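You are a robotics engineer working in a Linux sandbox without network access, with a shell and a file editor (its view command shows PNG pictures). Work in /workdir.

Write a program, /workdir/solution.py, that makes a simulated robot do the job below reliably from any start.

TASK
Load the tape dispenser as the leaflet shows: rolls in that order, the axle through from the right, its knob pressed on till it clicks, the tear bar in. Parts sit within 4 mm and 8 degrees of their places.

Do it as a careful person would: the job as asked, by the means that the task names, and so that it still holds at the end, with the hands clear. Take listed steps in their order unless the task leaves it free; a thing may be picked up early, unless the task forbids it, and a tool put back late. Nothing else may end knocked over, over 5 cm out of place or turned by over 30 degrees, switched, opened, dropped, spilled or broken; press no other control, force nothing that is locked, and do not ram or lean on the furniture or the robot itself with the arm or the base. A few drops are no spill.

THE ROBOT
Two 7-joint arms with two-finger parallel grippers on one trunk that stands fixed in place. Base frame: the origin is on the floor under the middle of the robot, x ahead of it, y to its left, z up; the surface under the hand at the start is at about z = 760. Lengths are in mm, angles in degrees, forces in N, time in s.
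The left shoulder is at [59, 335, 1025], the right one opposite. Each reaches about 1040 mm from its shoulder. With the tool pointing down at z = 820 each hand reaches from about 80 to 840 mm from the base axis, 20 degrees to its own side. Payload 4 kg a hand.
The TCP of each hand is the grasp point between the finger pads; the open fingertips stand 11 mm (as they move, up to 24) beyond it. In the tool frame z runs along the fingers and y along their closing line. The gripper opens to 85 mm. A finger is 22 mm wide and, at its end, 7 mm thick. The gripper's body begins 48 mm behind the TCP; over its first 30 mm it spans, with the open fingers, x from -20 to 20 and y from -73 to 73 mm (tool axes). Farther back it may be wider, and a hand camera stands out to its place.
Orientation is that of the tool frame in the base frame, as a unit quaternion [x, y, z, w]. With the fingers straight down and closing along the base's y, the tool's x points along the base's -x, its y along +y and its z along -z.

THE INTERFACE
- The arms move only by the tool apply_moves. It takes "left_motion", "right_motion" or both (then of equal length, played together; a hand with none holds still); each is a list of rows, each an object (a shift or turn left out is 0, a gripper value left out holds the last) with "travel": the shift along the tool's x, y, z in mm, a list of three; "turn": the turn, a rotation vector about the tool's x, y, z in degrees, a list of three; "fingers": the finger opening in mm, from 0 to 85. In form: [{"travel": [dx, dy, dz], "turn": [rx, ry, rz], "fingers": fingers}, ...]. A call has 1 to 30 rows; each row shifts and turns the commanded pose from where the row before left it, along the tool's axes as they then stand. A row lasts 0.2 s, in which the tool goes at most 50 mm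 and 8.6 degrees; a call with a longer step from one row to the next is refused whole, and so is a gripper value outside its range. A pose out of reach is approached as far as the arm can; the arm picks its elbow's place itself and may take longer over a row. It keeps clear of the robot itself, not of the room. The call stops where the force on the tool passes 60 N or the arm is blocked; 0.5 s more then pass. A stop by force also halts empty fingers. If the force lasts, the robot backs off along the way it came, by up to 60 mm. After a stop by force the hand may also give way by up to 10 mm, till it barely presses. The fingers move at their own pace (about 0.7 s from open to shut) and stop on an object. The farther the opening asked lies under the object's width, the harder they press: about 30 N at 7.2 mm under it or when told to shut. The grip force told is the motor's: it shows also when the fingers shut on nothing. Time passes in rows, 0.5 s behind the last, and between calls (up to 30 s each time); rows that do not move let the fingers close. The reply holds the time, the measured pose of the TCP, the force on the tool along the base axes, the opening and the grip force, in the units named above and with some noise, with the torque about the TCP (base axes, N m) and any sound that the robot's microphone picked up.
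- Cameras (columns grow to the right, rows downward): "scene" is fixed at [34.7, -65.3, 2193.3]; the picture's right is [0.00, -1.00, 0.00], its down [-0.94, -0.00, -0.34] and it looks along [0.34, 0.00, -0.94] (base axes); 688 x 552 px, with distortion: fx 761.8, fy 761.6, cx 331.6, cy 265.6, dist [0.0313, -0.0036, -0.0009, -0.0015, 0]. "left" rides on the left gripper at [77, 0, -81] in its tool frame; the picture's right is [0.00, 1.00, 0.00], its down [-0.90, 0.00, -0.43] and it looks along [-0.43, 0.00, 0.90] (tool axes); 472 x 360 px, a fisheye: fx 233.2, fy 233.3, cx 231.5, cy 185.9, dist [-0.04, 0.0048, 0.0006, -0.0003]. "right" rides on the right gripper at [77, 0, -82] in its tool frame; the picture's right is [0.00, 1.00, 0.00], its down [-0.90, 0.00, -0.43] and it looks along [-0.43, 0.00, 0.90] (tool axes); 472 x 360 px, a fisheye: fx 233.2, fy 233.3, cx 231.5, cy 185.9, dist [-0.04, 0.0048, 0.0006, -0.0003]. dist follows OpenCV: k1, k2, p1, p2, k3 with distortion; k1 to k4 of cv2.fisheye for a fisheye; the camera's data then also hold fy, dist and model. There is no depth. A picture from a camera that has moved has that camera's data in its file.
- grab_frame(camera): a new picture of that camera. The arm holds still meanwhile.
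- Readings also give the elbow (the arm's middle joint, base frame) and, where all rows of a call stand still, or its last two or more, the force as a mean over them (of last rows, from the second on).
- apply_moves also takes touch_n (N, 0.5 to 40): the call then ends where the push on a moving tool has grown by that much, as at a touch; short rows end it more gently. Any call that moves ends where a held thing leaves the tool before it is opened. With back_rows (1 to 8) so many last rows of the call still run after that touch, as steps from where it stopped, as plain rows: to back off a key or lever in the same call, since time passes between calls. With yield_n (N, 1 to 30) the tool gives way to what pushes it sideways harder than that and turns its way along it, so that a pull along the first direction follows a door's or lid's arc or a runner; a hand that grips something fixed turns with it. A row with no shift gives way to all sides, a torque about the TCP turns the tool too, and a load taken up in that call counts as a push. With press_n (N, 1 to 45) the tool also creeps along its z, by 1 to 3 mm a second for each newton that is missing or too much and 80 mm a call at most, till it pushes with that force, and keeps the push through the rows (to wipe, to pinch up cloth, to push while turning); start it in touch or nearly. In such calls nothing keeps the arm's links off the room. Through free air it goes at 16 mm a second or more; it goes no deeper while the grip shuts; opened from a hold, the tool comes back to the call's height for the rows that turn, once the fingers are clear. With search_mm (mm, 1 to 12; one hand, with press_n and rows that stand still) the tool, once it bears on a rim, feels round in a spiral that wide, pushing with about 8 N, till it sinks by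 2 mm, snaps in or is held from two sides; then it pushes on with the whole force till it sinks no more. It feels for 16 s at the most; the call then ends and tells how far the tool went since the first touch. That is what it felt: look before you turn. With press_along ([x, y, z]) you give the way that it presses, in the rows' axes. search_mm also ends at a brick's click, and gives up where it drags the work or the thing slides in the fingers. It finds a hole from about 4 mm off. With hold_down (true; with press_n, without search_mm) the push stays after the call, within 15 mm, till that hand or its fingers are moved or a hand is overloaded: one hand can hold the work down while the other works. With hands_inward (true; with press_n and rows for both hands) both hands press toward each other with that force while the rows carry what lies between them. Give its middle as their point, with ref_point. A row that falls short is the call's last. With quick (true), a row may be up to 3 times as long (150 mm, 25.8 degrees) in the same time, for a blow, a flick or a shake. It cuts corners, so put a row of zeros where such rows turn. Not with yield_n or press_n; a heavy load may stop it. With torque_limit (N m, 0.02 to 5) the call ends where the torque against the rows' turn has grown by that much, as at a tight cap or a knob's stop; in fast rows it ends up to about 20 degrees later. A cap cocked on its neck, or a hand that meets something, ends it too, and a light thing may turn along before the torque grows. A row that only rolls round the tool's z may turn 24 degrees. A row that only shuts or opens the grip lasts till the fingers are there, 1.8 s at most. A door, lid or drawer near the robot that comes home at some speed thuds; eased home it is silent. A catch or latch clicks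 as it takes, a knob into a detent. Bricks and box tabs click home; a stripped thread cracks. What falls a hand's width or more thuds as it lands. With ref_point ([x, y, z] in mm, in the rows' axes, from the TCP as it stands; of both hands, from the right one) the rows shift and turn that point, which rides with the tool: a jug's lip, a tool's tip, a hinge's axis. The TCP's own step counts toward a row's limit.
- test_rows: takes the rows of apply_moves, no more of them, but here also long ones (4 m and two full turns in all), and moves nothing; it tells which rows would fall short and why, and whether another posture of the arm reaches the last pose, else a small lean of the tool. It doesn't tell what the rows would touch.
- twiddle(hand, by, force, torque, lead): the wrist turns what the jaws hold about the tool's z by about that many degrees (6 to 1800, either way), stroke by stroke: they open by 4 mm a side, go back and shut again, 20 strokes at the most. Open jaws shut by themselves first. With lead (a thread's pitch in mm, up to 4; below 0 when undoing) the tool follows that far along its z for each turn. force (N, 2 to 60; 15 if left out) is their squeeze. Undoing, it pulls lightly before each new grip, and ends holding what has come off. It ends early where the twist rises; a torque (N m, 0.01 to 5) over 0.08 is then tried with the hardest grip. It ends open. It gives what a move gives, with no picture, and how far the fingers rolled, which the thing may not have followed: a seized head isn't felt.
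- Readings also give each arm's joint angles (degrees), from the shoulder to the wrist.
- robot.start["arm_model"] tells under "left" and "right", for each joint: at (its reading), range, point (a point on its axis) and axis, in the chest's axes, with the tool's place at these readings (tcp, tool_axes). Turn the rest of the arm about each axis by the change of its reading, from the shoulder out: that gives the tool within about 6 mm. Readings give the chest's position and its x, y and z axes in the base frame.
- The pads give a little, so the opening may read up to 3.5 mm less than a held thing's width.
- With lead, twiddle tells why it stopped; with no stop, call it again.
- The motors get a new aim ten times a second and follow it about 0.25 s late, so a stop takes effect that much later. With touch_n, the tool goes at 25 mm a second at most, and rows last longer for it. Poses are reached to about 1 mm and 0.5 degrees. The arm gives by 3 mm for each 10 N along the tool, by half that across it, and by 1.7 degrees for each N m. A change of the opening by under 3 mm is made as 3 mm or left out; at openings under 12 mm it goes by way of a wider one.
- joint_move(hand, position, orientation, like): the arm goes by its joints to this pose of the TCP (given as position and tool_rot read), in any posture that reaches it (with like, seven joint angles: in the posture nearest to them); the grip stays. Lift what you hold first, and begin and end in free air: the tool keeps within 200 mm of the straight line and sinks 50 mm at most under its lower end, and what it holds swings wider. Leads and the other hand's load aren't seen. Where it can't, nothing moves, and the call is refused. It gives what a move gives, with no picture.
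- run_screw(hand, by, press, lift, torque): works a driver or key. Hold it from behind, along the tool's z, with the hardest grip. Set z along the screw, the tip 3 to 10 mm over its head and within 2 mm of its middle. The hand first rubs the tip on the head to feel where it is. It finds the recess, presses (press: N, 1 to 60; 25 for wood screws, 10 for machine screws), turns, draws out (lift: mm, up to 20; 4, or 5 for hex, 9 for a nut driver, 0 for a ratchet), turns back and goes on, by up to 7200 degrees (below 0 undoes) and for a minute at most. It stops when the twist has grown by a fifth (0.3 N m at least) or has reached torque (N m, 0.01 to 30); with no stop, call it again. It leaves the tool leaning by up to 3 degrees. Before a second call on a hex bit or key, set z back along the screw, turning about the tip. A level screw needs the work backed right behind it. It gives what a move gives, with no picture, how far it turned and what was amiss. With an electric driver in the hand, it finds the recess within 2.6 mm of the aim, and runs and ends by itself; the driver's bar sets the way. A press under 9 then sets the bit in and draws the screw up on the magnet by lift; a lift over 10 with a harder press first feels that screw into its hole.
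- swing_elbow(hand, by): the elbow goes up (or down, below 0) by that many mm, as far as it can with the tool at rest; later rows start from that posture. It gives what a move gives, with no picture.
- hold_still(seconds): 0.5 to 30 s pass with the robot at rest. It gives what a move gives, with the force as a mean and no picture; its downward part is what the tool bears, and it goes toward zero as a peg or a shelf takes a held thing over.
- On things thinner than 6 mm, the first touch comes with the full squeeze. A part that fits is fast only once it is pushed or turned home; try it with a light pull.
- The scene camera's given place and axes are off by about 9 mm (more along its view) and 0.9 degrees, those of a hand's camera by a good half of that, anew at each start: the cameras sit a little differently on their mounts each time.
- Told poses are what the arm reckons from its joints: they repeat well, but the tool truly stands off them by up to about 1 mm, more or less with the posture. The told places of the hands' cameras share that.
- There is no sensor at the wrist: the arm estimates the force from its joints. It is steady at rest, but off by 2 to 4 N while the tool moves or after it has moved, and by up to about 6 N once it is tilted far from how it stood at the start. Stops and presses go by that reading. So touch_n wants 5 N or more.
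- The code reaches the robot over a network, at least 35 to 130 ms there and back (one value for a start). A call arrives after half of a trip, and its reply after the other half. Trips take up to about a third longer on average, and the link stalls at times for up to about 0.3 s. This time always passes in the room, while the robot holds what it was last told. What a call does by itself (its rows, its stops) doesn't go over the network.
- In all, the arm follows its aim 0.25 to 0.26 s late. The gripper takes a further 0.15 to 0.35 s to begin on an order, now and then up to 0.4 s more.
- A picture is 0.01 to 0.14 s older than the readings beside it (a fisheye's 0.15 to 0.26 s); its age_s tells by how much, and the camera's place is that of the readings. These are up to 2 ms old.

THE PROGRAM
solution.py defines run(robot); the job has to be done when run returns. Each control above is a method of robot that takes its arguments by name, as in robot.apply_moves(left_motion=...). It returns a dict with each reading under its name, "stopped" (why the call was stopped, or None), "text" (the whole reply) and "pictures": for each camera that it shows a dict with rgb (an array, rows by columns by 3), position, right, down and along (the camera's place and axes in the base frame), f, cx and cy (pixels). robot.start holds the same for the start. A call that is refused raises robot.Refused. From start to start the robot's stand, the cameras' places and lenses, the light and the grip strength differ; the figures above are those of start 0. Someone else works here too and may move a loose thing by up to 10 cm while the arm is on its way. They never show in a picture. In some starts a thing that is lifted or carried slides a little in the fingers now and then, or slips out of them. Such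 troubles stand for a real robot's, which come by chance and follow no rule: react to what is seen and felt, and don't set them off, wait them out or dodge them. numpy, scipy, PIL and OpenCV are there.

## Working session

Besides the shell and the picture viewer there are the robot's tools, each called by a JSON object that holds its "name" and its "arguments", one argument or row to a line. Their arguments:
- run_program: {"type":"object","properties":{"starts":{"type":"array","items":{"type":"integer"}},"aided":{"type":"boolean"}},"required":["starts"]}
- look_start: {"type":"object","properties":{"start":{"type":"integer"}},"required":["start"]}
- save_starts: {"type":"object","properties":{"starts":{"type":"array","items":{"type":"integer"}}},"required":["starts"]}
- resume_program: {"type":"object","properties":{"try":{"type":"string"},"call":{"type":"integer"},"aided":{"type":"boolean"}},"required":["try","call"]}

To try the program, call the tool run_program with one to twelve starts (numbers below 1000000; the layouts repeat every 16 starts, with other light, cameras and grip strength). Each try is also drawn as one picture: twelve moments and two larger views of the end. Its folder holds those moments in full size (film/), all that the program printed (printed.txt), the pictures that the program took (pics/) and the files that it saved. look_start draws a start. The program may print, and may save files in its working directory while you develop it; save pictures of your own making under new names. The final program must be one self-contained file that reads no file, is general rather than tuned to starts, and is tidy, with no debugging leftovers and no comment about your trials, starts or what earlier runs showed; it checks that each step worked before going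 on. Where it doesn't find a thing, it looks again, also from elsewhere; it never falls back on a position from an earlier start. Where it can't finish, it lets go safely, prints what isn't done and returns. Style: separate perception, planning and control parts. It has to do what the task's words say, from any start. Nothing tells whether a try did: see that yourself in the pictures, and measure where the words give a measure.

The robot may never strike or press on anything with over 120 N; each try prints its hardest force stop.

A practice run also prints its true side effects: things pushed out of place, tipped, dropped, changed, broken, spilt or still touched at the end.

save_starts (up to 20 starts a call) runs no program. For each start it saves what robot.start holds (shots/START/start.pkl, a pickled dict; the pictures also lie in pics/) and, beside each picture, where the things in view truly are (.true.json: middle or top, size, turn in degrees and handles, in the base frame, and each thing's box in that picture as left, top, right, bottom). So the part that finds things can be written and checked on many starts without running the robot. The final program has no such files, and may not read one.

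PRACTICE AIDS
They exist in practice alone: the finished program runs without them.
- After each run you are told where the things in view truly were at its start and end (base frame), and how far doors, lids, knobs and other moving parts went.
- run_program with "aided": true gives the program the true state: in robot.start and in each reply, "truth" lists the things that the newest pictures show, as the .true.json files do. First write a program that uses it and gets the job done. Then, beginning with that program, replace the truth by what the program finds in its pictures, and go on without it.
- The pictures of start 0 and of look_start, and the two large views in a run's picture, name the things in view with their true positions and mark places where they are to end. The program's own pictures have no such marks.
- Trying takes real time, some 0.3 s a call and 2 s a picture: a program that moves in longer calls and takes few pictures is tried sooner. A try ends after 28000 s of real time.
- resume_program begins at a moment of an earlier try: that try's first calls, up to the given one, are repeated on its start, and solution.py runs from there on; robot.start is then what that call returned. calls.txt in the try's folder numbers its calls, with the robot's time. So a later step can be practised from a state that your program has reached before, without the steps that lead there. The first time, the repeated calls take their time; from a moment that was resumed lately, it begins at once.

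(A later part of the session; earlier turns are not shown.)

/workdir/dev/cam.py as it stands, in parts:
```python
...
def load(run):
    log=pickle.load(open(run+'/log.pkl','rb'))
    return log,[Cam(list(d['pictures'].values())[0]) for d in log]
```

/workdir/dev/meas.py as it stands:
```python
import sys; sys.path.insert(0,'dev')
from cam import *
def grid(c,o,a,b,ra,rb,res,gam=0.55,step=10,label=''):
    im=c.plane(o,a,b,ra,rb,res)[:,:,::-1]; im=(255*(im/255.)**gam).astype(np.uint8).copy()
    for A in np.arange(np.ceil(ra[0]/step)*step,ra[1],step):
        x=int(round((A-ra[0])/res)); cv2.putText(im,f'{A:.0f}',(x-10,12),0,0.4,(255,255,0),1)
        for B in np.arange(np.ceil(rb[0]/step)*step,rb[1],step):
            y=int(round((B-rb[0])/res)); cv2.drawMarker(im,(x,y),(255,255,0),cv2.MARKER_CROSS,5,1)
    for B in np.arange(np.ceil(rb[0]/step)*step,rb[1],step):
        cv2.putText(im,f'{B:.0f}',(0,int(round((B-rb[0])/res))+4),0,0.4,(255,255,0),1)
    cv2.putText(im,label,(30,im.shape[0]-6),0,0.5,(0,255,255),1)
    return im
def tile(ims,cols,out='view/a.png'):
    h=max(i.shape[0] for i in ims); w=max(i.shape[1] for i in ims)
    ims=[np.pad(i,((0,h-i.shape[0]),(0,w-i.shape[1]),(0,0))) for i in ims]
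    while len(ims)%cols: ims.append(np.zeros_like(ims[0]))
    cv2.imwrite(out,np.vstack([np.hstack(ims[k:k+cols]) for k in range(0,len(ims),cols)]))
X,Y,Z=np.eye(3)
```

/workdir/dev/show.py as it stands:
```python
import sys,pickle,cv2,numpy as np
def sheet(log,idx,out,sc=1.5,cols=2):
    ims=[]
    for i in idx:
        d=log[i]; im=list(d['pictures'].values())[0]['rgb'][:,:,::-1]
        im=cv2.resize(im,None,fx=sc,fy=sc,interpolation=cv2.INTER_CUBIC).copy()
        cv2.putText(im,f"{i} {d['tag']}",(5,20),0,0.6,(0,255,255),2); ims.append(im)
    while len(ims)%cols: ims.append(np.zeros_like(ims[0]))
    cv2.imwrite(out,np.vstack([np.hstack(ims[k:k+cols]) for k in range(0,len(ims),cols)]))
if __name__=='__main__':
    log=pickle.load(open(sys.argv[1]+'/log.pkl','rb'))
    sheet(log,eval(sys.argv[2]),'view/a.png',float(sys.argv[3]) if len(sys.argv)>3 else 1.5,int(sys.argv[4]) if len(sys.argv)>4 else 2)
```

View /workdir/runs/008_start0/film.png

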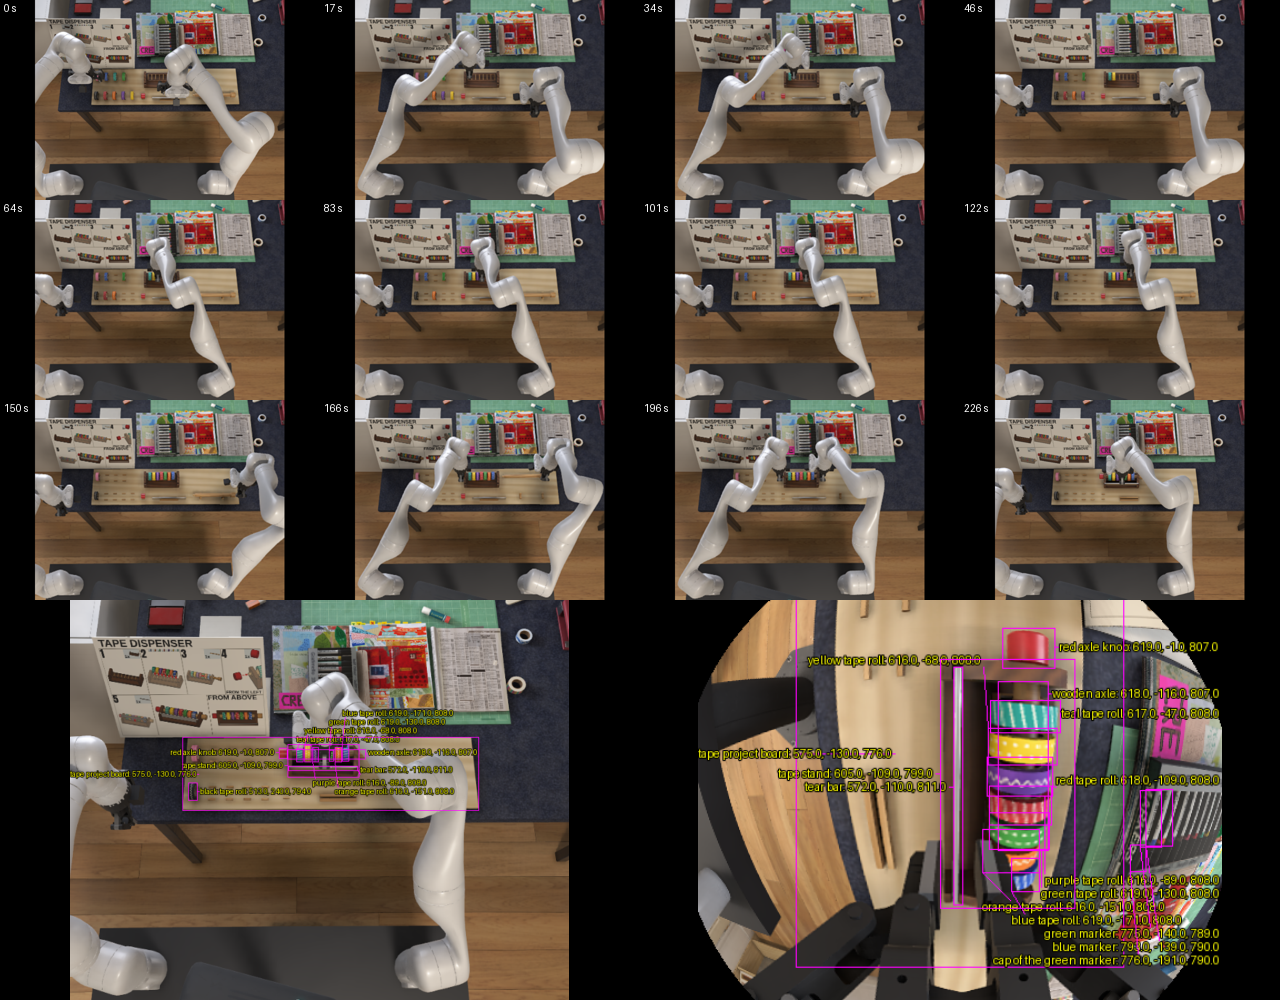

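```bash
cd /workdir; for s in 1 4 2 8; do echo == $s; cat runs/011_start$s/printed.txt; done; cat runs/011_start1/calls.txt; tail -22 runs/011_start2/calls.txt; python3 - <<'E'
import pickle,numpy as np
for s in (1,4,2):
    log=pickle.load(open(f'runs/011_start{s}/log.pkl','rb'))
    st=pickle.load(open(f'runs/011_start{s}/start.pkl','rb'))
    print(s,'start',st['left_position'],st['left_joint angles'],st['right_position'],st['right_joint angles'])
    for i,d in enumerate(log[:9]):
        h=d['cam']; print(i,d['tag'],h,d['t'],d[h+'_position'],d[h+'_joint angles'],d[h+'_elbow'])
print(st['arm_model'])
print(st.keys())
E
```

```text
== 1
teal (0.0, 'left', 0, 0, 0)
   ! 14.3 left None ['left hand out of reach, approached as far as the arm can: row 1 (row 1: joint 7 at its end (1 is at the shoulder); short by 44.0 mm and 2.0 degrees)']
   off left [ -28.43 -167.34   31.23] [-11.69  -9.41 -74.33] [-0.1, 0.1, 0.8] [62.1, 71.2, 99.5, 81.9, -85.9, 106.3, -175.4]
   off left [ -28.54 -181.95   35.53] [-11.6   -8.98 -74.23] [-1.0, 5.1, 5.9] [63.3, 71.9, 88.7, 84.1, -84.7, 95.3, -175.4]
  w 39.2
CHANGED 16.9 tape stand [557.0, -60.0, 799.0] -> [560.0, -72.0, 799.0] -90.0 0
   off left [-210.31  -20.59   41.85] [-11.7   -9.07 -74.45] [2.2, 0.0, -0.2] [89.8, 70.0, 109.9, 107.6, -77.6, 106.8, -174.5]
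STAND MOVED [560. -72. 771.] 0.0
   off left [-224.71  -14.89   43.35] [-11.52  -9.07 -74.46] [1.0, 2.1, 1.0] [89.6, 75.6, 116.4, 108.2, -80.6, 114.6, -174.4]
  SLID teal tape [-280.98  175.2    57.48] 0.0 90 w 38.5 20.8
LOST teal tape [574. 194. 794.] 0.0 90
   off left [-224.31    5.22   41.35] [-11.69  -9.42 -74.44] [-0.1, 1.0, -0.2] [89.8, 64.7, 119.2, 102.4, -71.1, 114.9, -175.4]
(array([574., 194., 794.]), 0.0, 90)
wall 70.83463907241821
== 4
teal (14.0, 'left', 0, 0, 14)
   ! 10.7 left None ['left hand out of reach, approached as far as the arm can: row 1 (row 1: joint 1 at its end (1 is at the shoulder); short by 46.0 mm and 3.0 degrees)']
   off left [ -33.81 -132.73   35.63] [ -7.88 -11.59 -81.21] [-1.3, -1.2, 1.2] [175.3, -71.6, 94.2, 49.7, 66.9, 87.5, 125.6]
   ! 11.7 left None ['left hand out of reach, approached as far as the arm can: row 2 (row 2: joint 1 at its end (1 is at the shoulder); short by 8.0 mm and 0.0 degrees)']
   off left [ -30.21 -140.84   59.73] [ -7.69 -11.75 -80.64] [-0.3, 0.7, 1.1] [175.3, -75.1, 95.7, 52.1, 69.0, 83.2, 123.8]
  w 60.5
   off left [-217.02   42.77   49.93] [ -7.79 -12.   -80.79] [-0.4, 0.3, 0.4] [153.4, -65.7, 84.9, 103.5, 65.3, 61.9, 93.6]
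  SLID teal tape [-241.31  163.73   59.11] 0.0 90 w 60.5 14.2
LOST teal tape [724. 194. 794.] 0.0 90
   off left [-221.5    60.47   48.7 ] [ -7.62 -12.01 -80.78] [-1.4, 0.7, 0.0] [150.4, -60.1, 77.2, 97.7, 56.5, 70.2, 98.1]
(array([724., 194., 794.]), 0.0, 90)
wall 49.336852073669434
== 2
teal (26.0, 'right', 0, 18, 2)
  placed [13. 62. 36.] 180.0 90 stand [ 707. -210.  771.] 0.0
yellow (2.0, 'right', 0, 0, 2)
  placed [11. 42. 36.] 0.0 90 stand [ 707. -210.  771.] 0.0
purple (0.0, 'right', 0, 0, 0)
  placed [11. 21. 37.] 0.0 90 stand [ 707. -210.  771.] 0.0
red (6.0, 'right', 0, 6, 0)
  placed [15.  0. 37.] 180.0 90 stand [ 707. -210.  771.] 0.0
green (12.0, 'right', 0, 12, 0)
  placed [ 13. -21.  37.] -180.0 90 stand [ 707. -210.  771.] 0.0
orange (0.0, 'right', 0, 0, 0)
  placed [ 11. -42.  36.] 0.0 90 stand [ 707. -210.  771.] 0.0
blue (24.0, 'right', 0, 24, 0)
  placed [ 11. -62.  37.] 180.0 90 stand [ 707. -210.  771.] 0.0
  SLID wooden axle [ -55.49 -107.71    3.99] 0.0 90 w 0.0 111.1
LOST wooden axle [ 613. -491.  796.] 0.0 90
(array([ 613., -491.,  796.]), 0.0, 90)
wall 372.25625228881836
== 8
teal (26.0, 'right', 0, 18, 2)
  placed [11. 62. 37.] -180.0 90 stand [ 707. -210.  771.] 0.0
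yellow (2.0, 'right', 0, 0, 2)
  placed [13. 41. 37.] 0.0 90 stand [ 707. -210.  771.] 0.0
purple (0.0, 'right', 0, 0, 0)
  SLID purple tape [ 1.18  0.46 -1.5 ] -1.0 90 w 45.2 51.1
  placed [11. 22. 37.] 0.0 90 stand [ 707. -210.  771.] 0.0
red (6.0, 'right', 0, 6, 0)
  placed [15.  0. 36.] -180.0 90 stand [ 707. -210.  771.] 0.0
green (12.0, 'right', 0, 12, 0)
  placed [ 12. -20.  37.] 180.0 90 stand [ 707. -210.  771.] 0.0
orange (0.0, 'right', 0, 0, 0)
  placed [ 11. -41.  37.] 0.0 90 stand [ 707. -210.  771.] 0.0
blue (24.0, 'right', 0, 24, 0)
  placed [ 11. -62.  37.] 180.0 90 stand [ 707. -210.  771.] 0.0
  SLID wooden axle [-0.97  0.61 13.4 ] 133.0 94 w 28.1 113.7
   ! 120.9 right stopped in row 9 (right hand): the held thing left the tool; the commanded pose is now the measured one ['stopped in row 9 (right hand): the held thing left the tool; the commanded pose is now the measured one']
CHANGED 120.9 teal tape roll [719.0, -148.0, 808.0] -> [721.0, -142.0, 807.0] -180.0 90
CHANGED 120.9 yellow tape roll [720.0, -169.0, 807.0] -> [721.0, -163.0, 807.0] 1.0 90
CHANGED 120.9 purple tape roll [718.0, -188.0, 808.0] -> [720.0, -184.0, 807.0] 0.0 90
CHANGED 120.9 red tape roll [722.0, -210.0, 807.0] -> [722.0, -205.0, 808.0] -179.0 90
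CHANGED 120.9 orange tape roll [718.0, -251.0, 808.0] -> [720.0, -245.0, 807.0] 0.0 90
CHANGED 120.9 blue tape roll [718.0, -272.0, 808.0] -> [721.0, -268.0, 807.0] 180.0 90
CHANGED 120.9 tape stand [707.0, -210.0, 799.0] -> [709.0, -204.0, 799.0] -89.0 0
 axle [-1.7, -2.7, -0.1] [-0.5, 2.3, 2.7] [   8.35 -209.18   11.  ] [ 709. -204.  771.] 1.0
   off left [1.62 2.75 0.21] [-0.02 -0.1   0.24] [-0.1, 0.2, 2.1] [40.8, 59.5, 1.0, 41.3, 4.6, 73.1, -131.8]
   off left [1.94 3.76 1.15] [ 0.29 -0.16  0.64] [0.1, 1.4, 1.5] [41.3, 61.0, 9.0, 53.0, 12.2, 46.7, -136.6]
  SLID knob [-3.65  1.03  0.64] -177.0 90 w 27.7 130.4
   off left [1.78 3.67 0.55] [ 0.39 -0.22  0.58] [0.0, 2.1, 0.8] [42.4, 62.7, 9.2, 49.0, 11.8, 49.3, -137.3]
  press 18 [-3.6, 14.4, 5.8] [-1.5, -15.1, -0.3] None None
  press 24 [-6.3, 22.1, 5.8] [-2.3, -24.0, 0.2] None None
  press 30 [-8.3, 29.1, 6.4] [-0.4, -30.1, -0.4] None None
  press 36 [-7.6, 34.1, 7.5] [-0.7, -35.0, -0.6] None None
  press 42 [-1.6, 1.8, 2.3] [-1.4, -1.1, -2.0] None stopped in row 5 (left hand): the arm was blocked; the commanded pose is now the measured one
  unload [-1.3, 0.8, 2.0] [-1.4, 0.4, -0.7] None None
CHANGED 142.9 green tape roll [720.0, -226.0, 808.0] -> [725.0, -225.0, 808.0] -179.0 90
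CHANGED 142.9 orange tape roll [720.0, -245.0, 807.0] -> [728.0, -245.0, 808.0] 1.0 90
CHANGED 142.9 blue tape roll [721.0, -268.0, 807.0] -> [727.0, -267.0, 808.0] -179.0 90
   ! 153.1 right None ['stops so far: 1']
   ! 155.7 right None ['stops so far: 1']
bar down [ 0.    0.26 -0.7 ] [-0.3, -2.2, 3.9]
   ! 157.6 right None ['stops so far: 1']
wooden axle [   4.35 -209.11   11.  ] 7.0 91
knob [ 52.95 111.09  14.  ] 3.0 90
tear bar [-32.01  -0.44  40.  ] -90.0 0
wall 588.700306892395
1 1.8 s apply_moves
2 2.0 s grab_frame
3 2.1 s grab_frame
4 6.4 s apply_moves
5 6.5 s grab_frame
6 10.8 s apply_moves
7 10.9 s grab_frame
8 11.0 s grab_frame
9 12.8 s apply_moves
10 13.0 s grab_frame
11 14.3 s apply_moves
12 14.4 s grab_frame
13 16.9 s apply_moves
14 17.0 s grab_frame
15 19.3 s apply_moves
16 19.4 s grab_frame
17 20.8 s apply_moves
18 20.9 s grab_frame
19 22.1 s apply_moves
20 22.3 s grab_frame
21 22.4 s grab_frame
54 82.3 s apply_moves
55 85.1 s apply_moves
56 85.2 s grab_frame
57 87.0 s apply_moves
58 88.8 s apply_moves
59 88.9 s grab_frame
60 91.5 s apply_moves
61 91.6 s grab_frame
62 94.7 s apply_moves
63 97.7 s apply_moves
64 97.8 s grab_frame
65 99.8 s apply_moves
66 101.6 s apply_moves
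67 101.7 s grab_frame
68 107.3 s apply_moves
69 107.3 s grab_frame
70 111.1 s apply_moves
71 111.2 s grab_frame
72 111.3 s grab_frame
73 113.4 s apply_moves
74 113.5 s grab_frame
75 113.6 s grab_frame
1 start [509.3, 355.4, 1073.2] [32.0, 24.6, 55.7, 79.5, -20.3, 86.3, -157.6] [448.0, -102.5, 1092.6] [14.2, 20.8, -24.5, 74.2, 8.5, 86.8, 142.3]
0 leaflet left 1.8 [523.3, 210.4, 926.9] [58.2, 29.6, 59.0, 107.8, -34.0, 44.8, -164.1] [178.9, 153.9, 1387.8]
1 cal0 right 1.8 [548.4, -89.2, 899.8] [14.4, 41.0, -21.2, 77.4, 15.3, 64.4, 142.5] [327.1, -267.0, 1344.0]
2 cal1 right 6.4 [563.1, -73.2, 900.1] [34.2, 41.7, 13.7, 73.3, -9.9, 66.2, 25.1] [296.0, -177.0, 1338.0]
3 cal2 right 10.8 [497.4, -311.6, 927.1] [35.9, 30.3, 50.4, 100.0, -26.3, 62.2, -66.4] [240.2, -209.0, 1385.9]
4 cal0 left 10.8 [539.0, 30.7, 913.7] [50.0, 42.0, 45.5, 83.1, -47.0, 68.6, -174.1] [249.0, 116.1, 1334.0]
5 cal1 left 12.8 [541.8, 26.4, 910.9] [62.2, 71.9, 100.6, 82.3, -86.7, 107.7, -175.2] [259.0, -20.1, 1148.9]
6 over teal left 14.3 [545.6, 26.7, 911.2] [62.1, 71.2, 99.5, 81.9, -85.9, 106.3, -175.4] [258.1, -17.8, 1155.0]
7 missed left 16.9 [545.9, 12.0, 845.5] [63.3, 71.9, 88.7, 84.1, -84.7, 95.3, -175.4] [251.1, -24.0, 1149.0]
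8 hover teal left 19.3 [359.7, -18.2, 920.4] [89.8, 70.0, 109.9, 107.6, -77.6, 106.8, -174.5] [75.0, -67.0, 1162.9]
4 start [473.7, 266.4, 1078.2] [138.8, -43.9, 81.9, 84.9, 44.0, 99.1, 128.9] [533.6, -98.9, 1017.8] [7.6, 35.7, -35.2, 68.1, 19.7, 82.2, 139.4]
0 leaflet left 2.0 [673.3, 209.4, 926.8] [157.3, -60.8, 100.2, 77.9, 71.3, 77.9, 126.5] [401.1, 459.0, 1235.3]
1 cal0 right 2.0 [693.3, -90.0, 899.2] [12.3, 59.4, -29.9, 41.5, 27.2, 80.8, 148.1] [414.0, -259.9, 1241.9]
2 cal1 right 6.4 [702.9, -73.3, 900.8] [21.0, 56.9, -5.3, 42.0, 7.0, 75.8, 19.8] [391.2, -209.0, 1255.0]
3 cal2 right 8.1 [689.8, -129.7, 906.3] [18.2, 51.8, 0.0, 51.2, 1.4, 72.6, -5.2] [375.9, -232.1, 1285.0]
4 cal0 left 8.1 [687.6, 61.0, 916.1] [175.4, -70.9, 96.0, 49.4, 64.7, 87.1, 134.3] [455.1, 350.2, 1168.1]
5 cal1 left 9.3 [688.7, 60.6, 915.1] [175.3, -70.5, 96.9, 50.0, 64.3, 86.1, 126.0] [454.1, 350.1, 1171.0]
6 over teal left 10.7 [690.2, 61.3, 915.6] [175.3, -71.6, 94.2, 49.7, 66.9, 87.5, 125.6] [456.9, 351.1, 1162.9]
7 missed left 11.7 [694.2, 53.2, 869.7] [175.3, -75.1, 95.7, 52.1, 69.0, 83.2, 123.8] [464.9, 350.9, 1139.1]
8 hover teal left 14.2 [499.1, 45.2, 928.0] [153.4, -65.7, 84.9, 103.5, 65.3, 61.9, 93.6] [406.0, 490.0, 1204.1]
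2 start [517.0, 168.6, 1030.8] [-1.3, 28.9, -34.4, 76.3, 16.1, 79.7, 147.2] [493.3, -227.4, 1038.0] [-23.1, 30.4, -59.8, 82.9, 26.3, 81.6, 143.0]
0 leaflet left 2.0 [673.0, 60.1, 927.2] [14.8, 48.1, -26.9, 61.6, 31.0, 63.4, 137.1] [362.1, 256.1, 1308.0]
1 cal0 right 2.0 [698.0, -239.7, 899.4] [-7.0, 60.3, -47.1, 47.8, 39.7, 84.1, 154.0] [418.9, -382.2, 1238.0]
2 cal1 right 6.4 [713.2, -223.0, 900.2] [2.1, 58.3, -23.3, 41.8, 20.0, 82.4, 27.3] [417.2, -323.1, 1247.9]
3 cal2 right 10.7 [646.8, -462.0, 927.8] [-10.9, 45.0, 4.3, 60.7, -3.3, 74.3, -75.0] [352.0, -392.1, 1321.9]
4 cal0 left 10.7 [665.7, -119.5, 908.1] [24.0, 59.4, -32.4, 44.1, 25.5, 62.9, 136.1] [392.0, 189.0, 1242.0]
5 cal1 left 14.0 [675.8, -141.8, 894.5] [35.3, 59.5, -10.9, 41.2, 14.8, 60.1, 47.3] [358.9, 124.9, 1238.9]
6 over teal right 20.9 [718.2, 44.5, 879.2] [34.3, 60.4, 2.5, 40.4, 8.4, 64.1, -126.0] [364.8, -128.0, 1232.0]
7 hover teal right 26.2 [719.2, -147.8, 878.4] [14.7, 59.8, -3.0, 39.3, 3.3, 79.0, -106.9] [413.2, -242.9, 1237.0]
8 placed teal right 30.1 [718.4, -147.2, 890.4] [14.4, 59.2, -4.5, 38.5, 4.7, 80.4, -107.4] [411.1, -246.1, 1240.9]
{'left': {'at': [-1.29, 28.88, -34.45, 76.29, 16.14, 79.7, 147.22], 'range': [[-175.0, 175.0], [-126.0, 126.0], [-175.0, 175.0], [2.0, 145.0], [-175.0, 175.0], [-117.0, 117.0], [-175.0, 175.0]], 'point': [[60.0, 330.0, -128.4], [59.9, 335.4, 0.0], [161.3, 344.0, 184.2], [259.9, 341.0, 370.2], [429.4, 225.0, 334.5], [517.1, 168.6, 315.5], [516.9, 168.5, 148.1]], 'axis': [[0.0, 0.0, -1.0], [-0.0225, 0.9997, 0.0], [0.4829, 0.0109, 0.8756], [0.4766, 0.8356, -0.2732], [0.8282, -0.531, -0.1793], [0.5398, 0.8418, 0.0003], [-0.0002, 0.0005, -1.0]], 'slides': [False, False, False, False, False, False, False], 'tcp': [516.9, 168.6, 6.0], 'tool_axes': [[-1.0, -0.0019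, 0.0002], [-0.0019, 1.0, 0.0005], [-0.0002, 0.0005, -1.0]]}, 'right': {'at': [-23.12, 30.42, -59.85, 82.86, 26.25, 81.65, 142.99], 'range': [[-175.0, 175.0], [-126.0, 126.0], [-175.0, 175.0], [2.0, 145.0], [-175.0, 175.0], [-117.0, 117.0], [-175.0, 175.0]], 'point': [[60.0, -330.0, -128.4], [57.9, -334.9, 0.0], [153.3, -382.6, 181.4], [248.2, -419.6, 365.6], [409.7, -290.7, 338.2], [493.3, -227.4, 322.8], [493.2, -227.3, 155.4]], 'axis': [[0.0, 0.0, 1.0], [0.3926, 0.9197, 0.0], [-0.4656, 0.1988, -0.8624], [-0.4886, 0.7548, 0.4378], [-0.79, -0.5956, 0.1452], [-0.602, 0.7985, 0.0002], [0.0, -0.0002, 1.0]], 'slides': [False, False, False, False, False, False, False], 'tcp': [493.2, -227.2, 13.3], 'tool_axes': [[-1.0, -0.0001, 0.0], [-0.0001, 1.0, 0.0002], [0.0, 0.0002, -1.0]]}}
dict_keys(['stopped', 'text', 't', 'left_position', 'left_tool_rot', 'left_wrist_force', 'left_torque', 'left_width', 'left_grip_force', 'left_joint angles', 'left_elbow', 'right_position', 'right_tool_rot', 'right_wrist_force', 'right_torque', 'right_width', 'right_grip_force', 'right_joint angles', 'right_elbow', 'chest position', 'chest axes', 'truth', 'pictures', 'arm_model'])
```

```bash
cd /workdir; python3 - <<'E'
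import pickle,numpy as np
for s in range(16):
    st=pickle.load(open(f'shots/{s}/start.pkl','rb'))
    print(s,st['left_position'],st['left_joint angles'],st['left_tool_rot'],'|',st['right_position'],st['right_joint angles'],st['right_tool_rot'],st['chest position'])
for run in ('011_start2','011_start6','011_start7','011_start5','011_start8'):
    log=pickle.load(open(f'runs/{run}/log.pkl','rb'))
    print(run)
    for i,d in enumerate(log):
        h=d['cam']
        if 'placed' in d['tag']: continue
        print(i,d['tag'],h,d['t'],d[h+'_position'],d[h+'_joint angles'],d[h+'_width'])
E
```

```text
0 [498.5, 216.7, 1051.7] [-14.4, 26.2, -45.7, 79.7, 18.7, 81.8, 149.0] [0.0, 1.0, 0.0, 0.0] | [432.4, -156.2, 1079.3] [-4.6, 18.0, -41.0, 83.4, 11.8, 83.0, 143.6] [0.0, 1.0, 0.0, 0.0] [0.1, 0.1, 1024.9]
1 [509.3, 355.4, 1073.2] [32.0, 24.6, 55.7, 79.5, -20.3, 86.3, -157.6] [-0.001, 1.0, -0.001, 0.0] | [448.0, -102.5, 1092.6] [14.2, 20.8, -24.5, 74.2, 8.5, 86.8, 142.3] [0.0, 1.0, 0.0, 0.0] [-0.0, 0.1, 1024.6]
2 [517.0, 168.6, 1030.8] [-1.3, 28.9, -34.4, 76.3, 16.1, 79.7, 147.2] [-0.001, 1.0, 0.0, 0.0] | [493.3, -227.4, 1038.0] [-23.1, 30.4, -59.8, 82.9, 26.3, 81.6, 143.0] [0.0, 1.0, 0.0, 0.0] [-0.1, -0.0, 1024.7]
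3 [424.7, 176.1, 1080.0] [-1.4, 14.2, -31.3, 86.1, 7.3, 81.8, 149.8] [0.0, 1.0, 0.0, -0.001] | [407.5, -213.1, 1098.9] [-34.7, 20.1, -74.0, 87.3, 19.3, 87.1, 140.7] [0.0, 1.0, 0.001, 0.0] [-0.1, 0.1, 1024.8]
4 [473.7, 266.4, 1078.2] [138.8, -43.9, 81.9, 84.9, 44.0, 99.1, 128.9] [0.0, 1.0, -0.001, 0.0] | [533.6, -98.9, 1017.8] [7.6, 35.7, -35.2, 68.1, 19.7, 82.2, 139.4] [0.003, 1.0, -0.001, -0.002] [0.1, -0.1, 1024.9]
5 [495.7, 222.9, 1025.2] [-26.1, 36.7, -70.8, 83.9, 34.6, 83.6, 135.3] [0.0, 1.0, 0.0, 0.0] | [424.2, -177.5, 1074.0] [-12.0, 16.8, -46.4, 87.0, 12.2, 81.4, 145.0] [0.0, 1.0, 0.0, 0.001] [-0.1, -0.2, 1024.7]
6 [400.6, 225.3, 1115.1] [-8.4, 7.4, -29.3, 86.9, 3.7, 86.7, 159.1] [0.0, 1.0, 0.0, 0.0] | [438.3, -139.0, 1102.3] [4.6, 17.9, -31.7, 77.4, 9.4, 87.2, 144.5] [0.001, 1.0, -0.001, 0.0] [-0.1, -0.1, 1024.8]
7 [430.1, 332.8, 1073.2] [-55.5, 33.6, -91.5, 90.9, 33.6, 89.9, 143.6] [0.0, 1.0, -0.001, 0.001] | [453.3, -76.4, 1066.5] [19.2, 23.3, -21.3, 74.9, 8.5, 83.2, 139.9] [0.002, 1.0, -0.001, 0.002] [-0.1, -0.0, 1025.0]
8 [423.2, 179.3, 1082.0] [-4.8, 14.3, -35.4, 86.2, 8.3, 82.2, 149.4] [0.002, 1.0, 0.0, -0.001] | [484.1, -248.2, 1074.8] [-29.6, 30.2, -68.2, 79.9, 27.9, 88.1, 143.4] [0.001, 1.0, 0.0, 0.001] [-0.0, -0.2, 1024.8]
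9 [481.1, 252.5, 1053.2] [-19.9, 22.1, -44.2, 84.2, 15.5, 79.9, 155.1] [0.0, 1.0, 0.0, 0.0] | [511.2, -184.5, 1022.6] [-9.6, 30.5, -45.7, 79.4, 21.7, 79.0, 143.8] [0.0, 1.0, 0.0, 0.0] [0.0, -0.1, 1024.9]
10 [513.4, 365.7, 1051.0] [32.0, 27.0, 58.7, 82.0, -23.0, 83.6, -153.7] [0.0, 1.0, 0.0, 0.001] | [433.1, -154.4, 1066.8] [-4.6, 18.7, -41.5, 85.1, 12.4, 80.9, 142.7] [0.0, 1.0, 0.0, 0.0] [0.1, -0.2, 1024.8]
11 [495.7, 222.9, 1064.3] [-12.2, 23.8, -40.0, 78.8, 15.2, 82.7, 152.7] [0.0, 1.0, 0.0, 0.0] | [426.9, -171.0, 1063.9] [-13.1, 18.9, -50.3, 87.6, 14.6, 80.3, 142.0] [0.0, 1.0, 0.0, 0.0] [-0.1, 0.1, 1024.8]
12 [416.3, 195.3, 1072.3] [0.8, 11.3, -24.3, 90.1, 4.7, 79.6, 154.5] [0.0, 1.0, 0.0, 0.0] | [433.3, -154.0, 1069.8] [-5.8, 19.1, -43.5, 84.6, 13.2, 81.5, 142.0] [0.0, 1.0, 0.0, 0.0] [-0.1, -0.1, 1024.6]
13 [545.3, 335.3, 1017.0] [33.4, 33.6, 59.6, 80.3, -28.9, 82.3, -154.1] [0.002, 1.0, -0.001, -0.001] | [439.0, -139.4, 1108.3] [4.7, 17.7, -31.4, 76.6, 9.2, 88.1, 144.7] [0.001, 1.0, 0.0, 0.002] [-0.1, -0.1, 1024.9]
14 [514.8, 174.2, 1042.1] [-4.0, 28.8, -38.3, 75.5, 17.5, 81.6, 146.7] [0.0, 1.0, 0.0, 0.0] | [402.3, -222.6, 1115.4] [-38.1, 18.7, -75.9, 85.7, 18.1, 89.5, 142.8] [0.0, 1.0, 0.0, 0.001] [-0.1, -0.1, 1024.8]
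15 [492.1, 229.7, 1020.8] [-10.1, 23.5, -34.1, 86.0, 13.4, 74.7, 154.8] [0.0, 1.0, 0.0, 0.0] | [481.2, -252.6, 1064.5] [-29.2, 28.0, -63.5, 82.3, 25.0, 84.8, 146.2] [0.001, 1.0, 0.0, 0.001] [0.1, -0.1, 1024.9]
011_start2
0 leaflet left 2.0 [673.0, 60.1, 927.2] [14.8, 48.1, -26.9, 61.6, 31.0, 63.4, 137.1] 85.2
1 cal0 right 2.0 [698.0, -239.7, 899.4] [-7.0, 60.3, -47.1, 47.8, 39.7, 84.1, 154.0] 85.2
2 cal1 right 6.4 [713.2, -223.0, 900.2] [2.1, 58.3, -23.3, 41.8, 20.0, 82.4, 27.3] 85.2
3 cal2 right 10.7 [646.8, -462.0, 927.8] [-10.9, 45.0, 4.3, 60.7, -3.3, 74.3, -75.0] 85.2
4 cal0 left 10.7 [665.7, -119.5, 908.1] [24.0, 59.4, -32.4, 44.1, 25.5, 62.9, 136.1] 85.2
5 cal1 left 14.0 [675.8, -141.8, 894.5] [35.3, 59.5, -10.9, 41.2, 14.8, 60.1, 47.3] 85.2
6 over teal right 20.9 [718.2, 44.5, 879.2] [34.3, 60.4, 2.5, 40.4, 8.4, 64.1, -126.0] 60.4
7 hover teal right 26.2 [719.2, -147.8, 878.4] [14.7, 59.8, -3.0, 39.3, 3.3, 79.0, -106.9] 44.8
9 over yellow right 31.8 [613.5, -51.8, 880.1] [24.7, 50.2, -4.3, 59.5, 3.4, 70.3, -118.7] 59.6
10 hover yellow right 37.1 [719.5, -168.6, 878.3] [12.7, 58.6, -3.7, 41.9, 3.7, 77.5, -105.1] 45.2
12 over purple right 43.0 [612.7, -3.4, 880.1] [29.0, 53.7, -3.9, 52.1, 3.4, 74.1, -122.0] 60.0
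13 hover purple right 48.5 [720.2, -189.4, 878.3] [11.0, 59.9, -3.4, 39.1, 3.2, 80.9, -103.3] 45.2
15 over red right 54.6 [611.4, 91.9, 880.2] [38.9, 58.9, -0.4, 41.0, 4.4, 75.6, -130.3] 60.0
16 hover red right 60.6 [720.1, -210.0, 878.5] [8.8, 59.5, -4.6, 40.0, 4.0, 80.8, -102.0] 45.2
18 over green right 66.4 [719.7, -3.5, 880.2] [28.3, 61.1, -1.3, 37.4, 7.5, 71.2, -120.7] 60.0
19 hover green right 72.4 [720.1, -230.3, 878.9] [7.0, 58.6, -4.9, 41.8, 4.4, 79.7, -100.2] 44.8
21 over orange right 79.0 [612.7, 44.5, 879.8] [32.9, 58.3, -3.4, 42.3, 2.9, 79.2, -125.0] 60.0
22 hover orange right 85.1 [720.3, -251.5, 878.4] [5.3, 57.8, -4.7, 43.7, 4.3, 78.4, -98.8] 45.2
24 over blue right 91.5 [716.2, 92.8, 879.6] [40.2, 61.5, 5.9, 40.1, 10.9, 59.8, -132.1] 60.0
25 hover blue right 97.7 [720.1, -272.2, 878.6] [3.6, 57.5, -4.0, 44.1, 3.6, 78.4, -96.7] 45.2
27 over axle right 107.3 [613.3, -594.1, 902.0] [-43.2, 54.9, -44.4, 58.5, 35.7, 78.3, 95.9] 50.0
28 axle held right 111.1 [719.3, -539.3, 821.4] [-30.3, 67.1, -40.9, 44.4, 38.1, 73.9, 92.5] 0.0
29 axle tip left 111.1 [687.2, -235.7, 884.4] [29.1, 65.5, -18.9, 39.8, -6.5, 45.0, -114.5] 85.2
30 lost right 113.4 [718.4, -539.7, 959.3] [-26.3, 62.0, -42.7, 27.1, 36.8, 93.1, 98.2] 0.0Traceback (most recent call last):
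  File "<stdin>", line 11, in <module>
KeyError: 'scene_position'
```

```bash
cd /workdir; python3 dev/show.py runs/011_start8 "[0,1,2,3,6,7]" 1.5 2; cp view/a.png view/b.png; python3 - <<'E'
import pickle
log=pickle.load(open('runs/011_start8/log.pkl','rb'))
print([(i,d['tag']) for i,d in enumerate(log)][24:])
log=pickle.load(open('runs/008_start0/log.pkl','rb'))
print([(i,d['tag'],d['cam']) for i,d in enumerate(log)])
E
```

```text
[(24, 'over blue'), (25, 'hover blue'), (26, 'placed blue'), (27, 'over axle'), (28, 'axle held'), (29, 'axle tip'), (30, 'over stop'), (31, 'axle 100'), (32, 'axle in'), (33, 'over knob'), (34, 'knob held'), (35, 'pressed'), (36, 'knob done'), (37, 'over bar'), (38, 'bar held'), (39, 'bar in'), (40, 'end')]
[(0, 'park', 'right'), (1, 'park', 'left'), (2, 'over teal', 'left'), (3, 'hover teal', 'left'), (4, 'placed teal', 'left'), (5, 'over yellow', 'left'), (6, 'hover yellow', 'left'), (7, 'placed yellow', 'left'), (8, 'over purple', 'right'), (9, 'hover purple', 'right'), (10, 'placed purple', 'right'), (11, 'over red', 'right'), (12, 'hover red', 'right'), (13, 'placed red', 'right'), (14, 'over green', 'right'), (15, 'hover green', 'right'), (16, 'placed green', 'right'), (17, 'over orange', 'right'), (18, 'hover orange', 'right'), (19, 'placed orange', 'right'), (20, 'over blue', 'right'), (21, 'hover blue', 'right'), (22, 'placed blue', 'right'), (23, 'over axle', 'right'), (24, 'axle held', 'right'), (25, 'over stop', 'left'), (26, 'stop', 'left'), (27, 'axle 195', 'right'), (28, 'axle 120', 'right'), (29, 'axle 50', 'right'), (30, 'axle 20', 'left'), (31, 'axle -4', 'left'), (32, 'over knob', 'left'), (33, 'knob held', 'left'), (34, 'pressed', 'left'), (35, 'knob done', 'left'), (36, 'over bar', 'right'), (37, 'bar held', 'right'),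 (38, 'bar in', 'right'), (39, 'end', 'right')]
```

View /workdir/view/b.png

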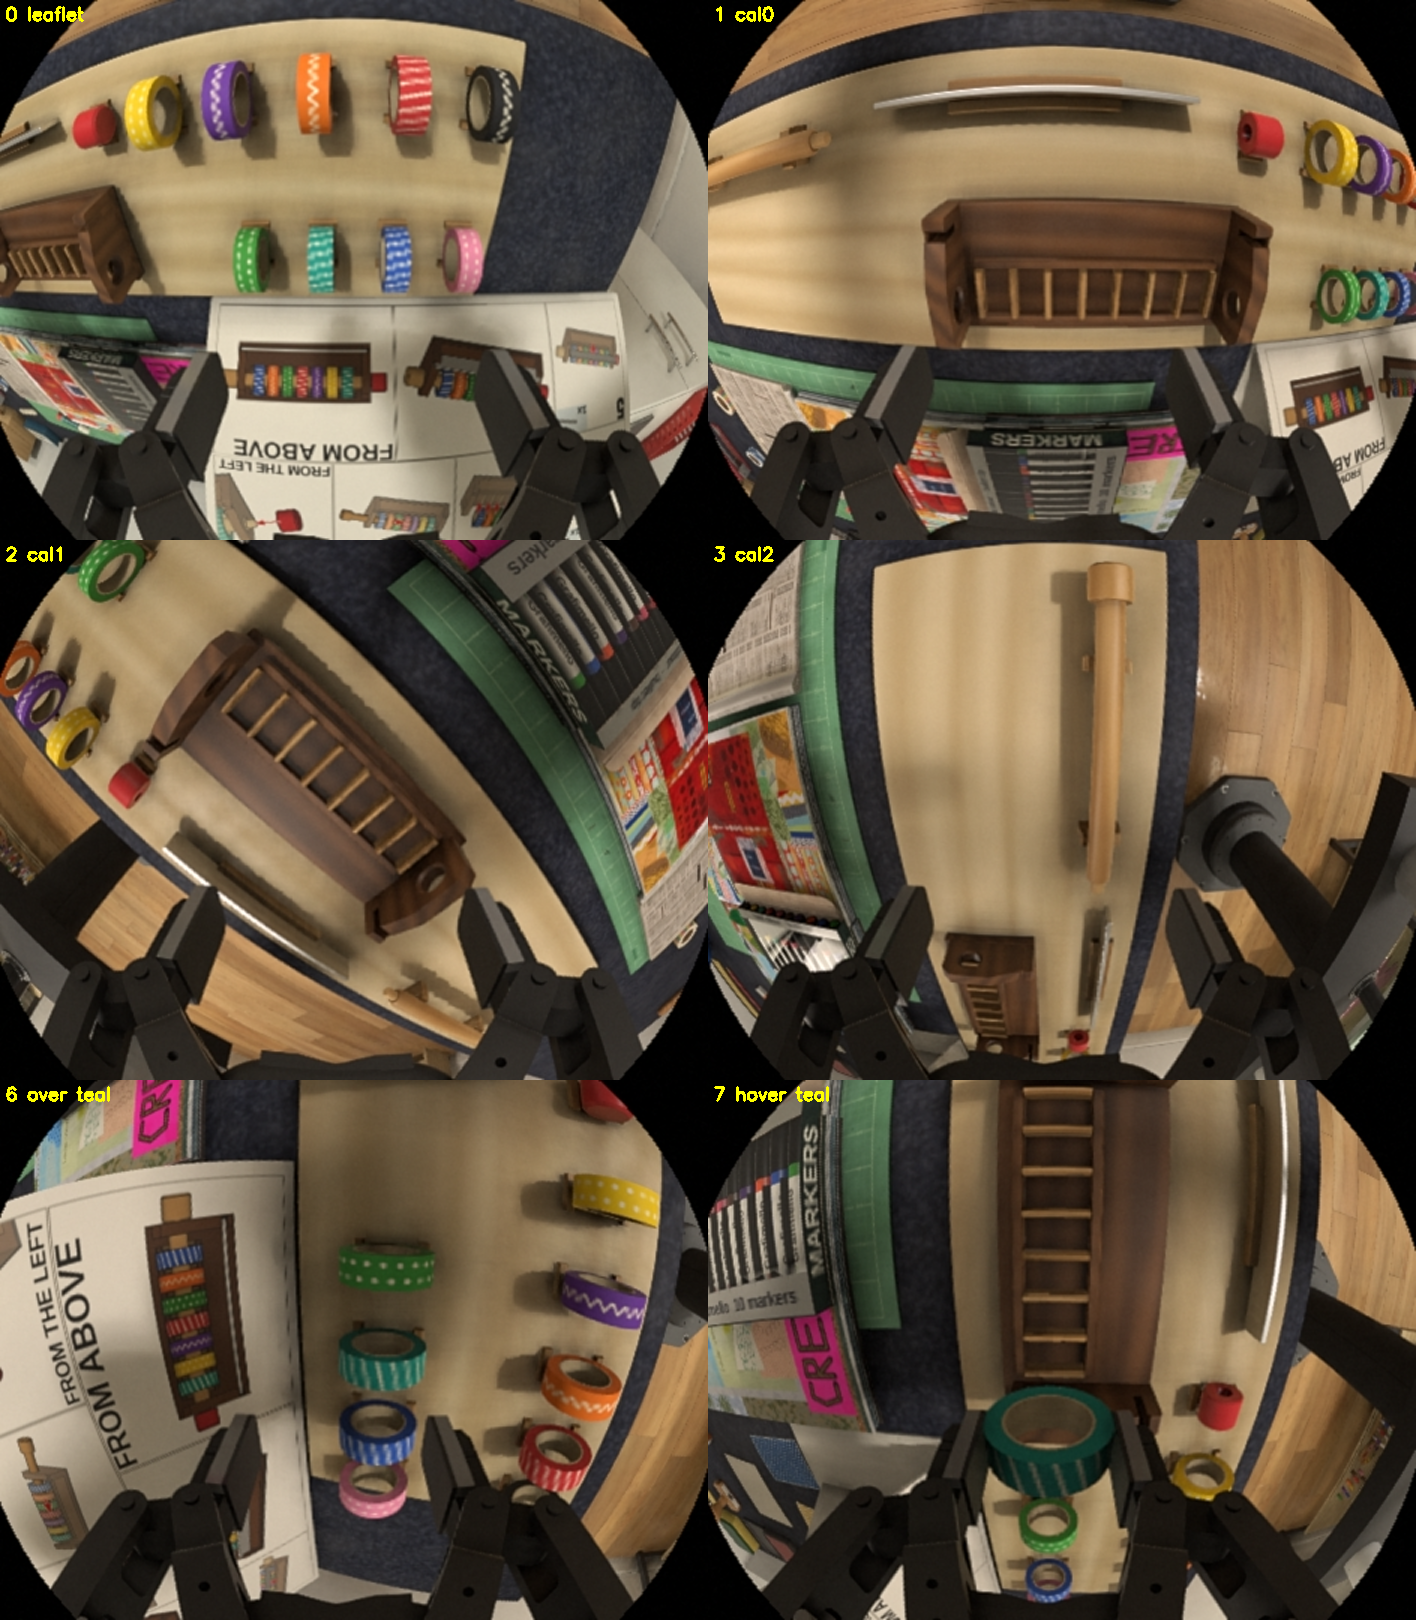

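```bash
cd /workdir; python3 dev/show.py runs/008_start0 "[21,23,24,26,27,29,31,32,33,36,37,38]" 1.0 3
```

```text
(no output)
```

View /workdir/view/a.png

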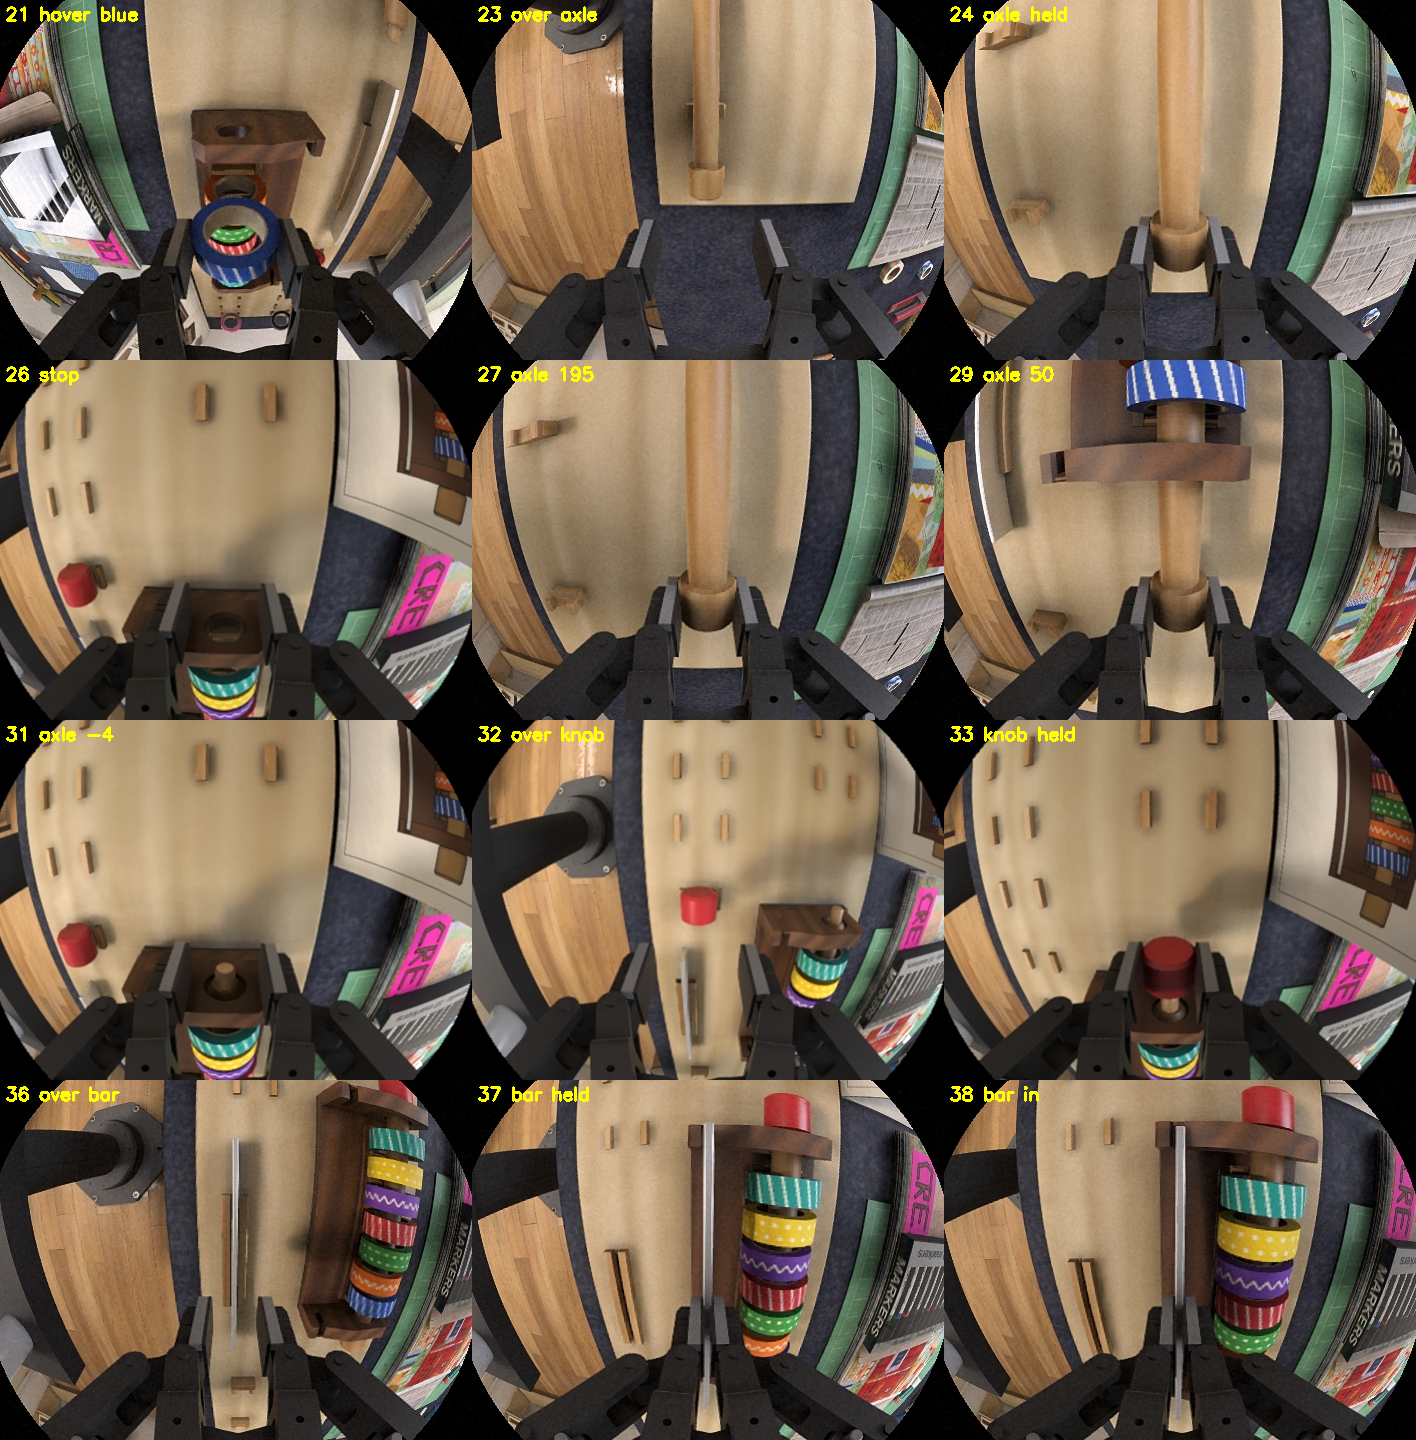

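```bash
cd /workdir
mkdir -p src; python3 - <<'E'
import sys; sys.path.insert(0,'dev')
from meas import *
log,_=load('runs/005_start0'); cams=pickle.load(open('runs/005_start0/cams.pkl','rb'))
print(type(cams), len(cams), [ (i,d['tag'],d['right_width']) for i,d in enumerate(log)])
print({k:v for k,v in list(log[0]['pictures'].values())[0].items() if k!='rgb'})
log8,_=load('runs/008_start0')
ims=[]
for d in (log8[23],log8[36],log8[24]):
    im=list(d['pictures'].values())[0]['rgb'][190:360,60:410,::-1]
    ims.append((255*(cv2.resize(im,None,fx=3,fy=3,interpolation=cv2.INTER_CUBIC)/255.)**0.6).astype(np.uint8))
l=pickle.load(open('runs/011_start8/log.pkl','rb'))
im=list(l[0]['pictures'].values())[0]['rgb'][190:360,60:410,::-1]
ims[2]=(255*(cv2.resize(im,None,fx=3,fy=3,interpolation=cv2.INTER_CUBIC)/255.)**0.6).astype(np.uint8)
tile(ims,1)
E
```

```text
<class 'list'> 23 [(0, 'a', 85.2), (1, 'f0', 85.2), (2, 'f-25', 85.2), (3, 'f+20', 85.2), (4, 'y-45', 85.2), (5, 'y-90', 85.2), (6, 'y-90b', 85.2), (7, 'y-135', 85.2), (8, 'y-180', 85.2), (9, 'y-180b', 85.2), (10, 'y-225', 85.2), (11, 'y-270', 85.2), (12, 'y-270b', 85.2), (13, 'y-270c', 85.2), (14, 'y-270d', 85.2), (15, 'knob', 85.2), (16, 'axle0', 85.2), (17, 'axle1', 85.2), (18, 'axle2', 85.2), (19, 'axle3', 85.2), (20, 'axle4', 85.2), (21, 'bar', 85.2), (22, 'roll', 85.2), (23, 'shut', 0.0), (24, 'before push', 0.0), (25, 'after push', 0.0)]
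{'position': array([ 483.4, -111.3, 1032.4]), 'right': array([-0.,  1.,  0.]), 'down': array([ 0.9 , -0.  ,  0.43]), 'along': array([ 0.43,  0.  , -0.9 ]), 'f': 233.2, 'cx': 231.5, 'cy': 185.9, 'fy': 233.3, 'dist': array([-0.04,  0.  ,  0.  , -0.  ]), 'model': 'fisheye', 'age_s': 0.177}
```

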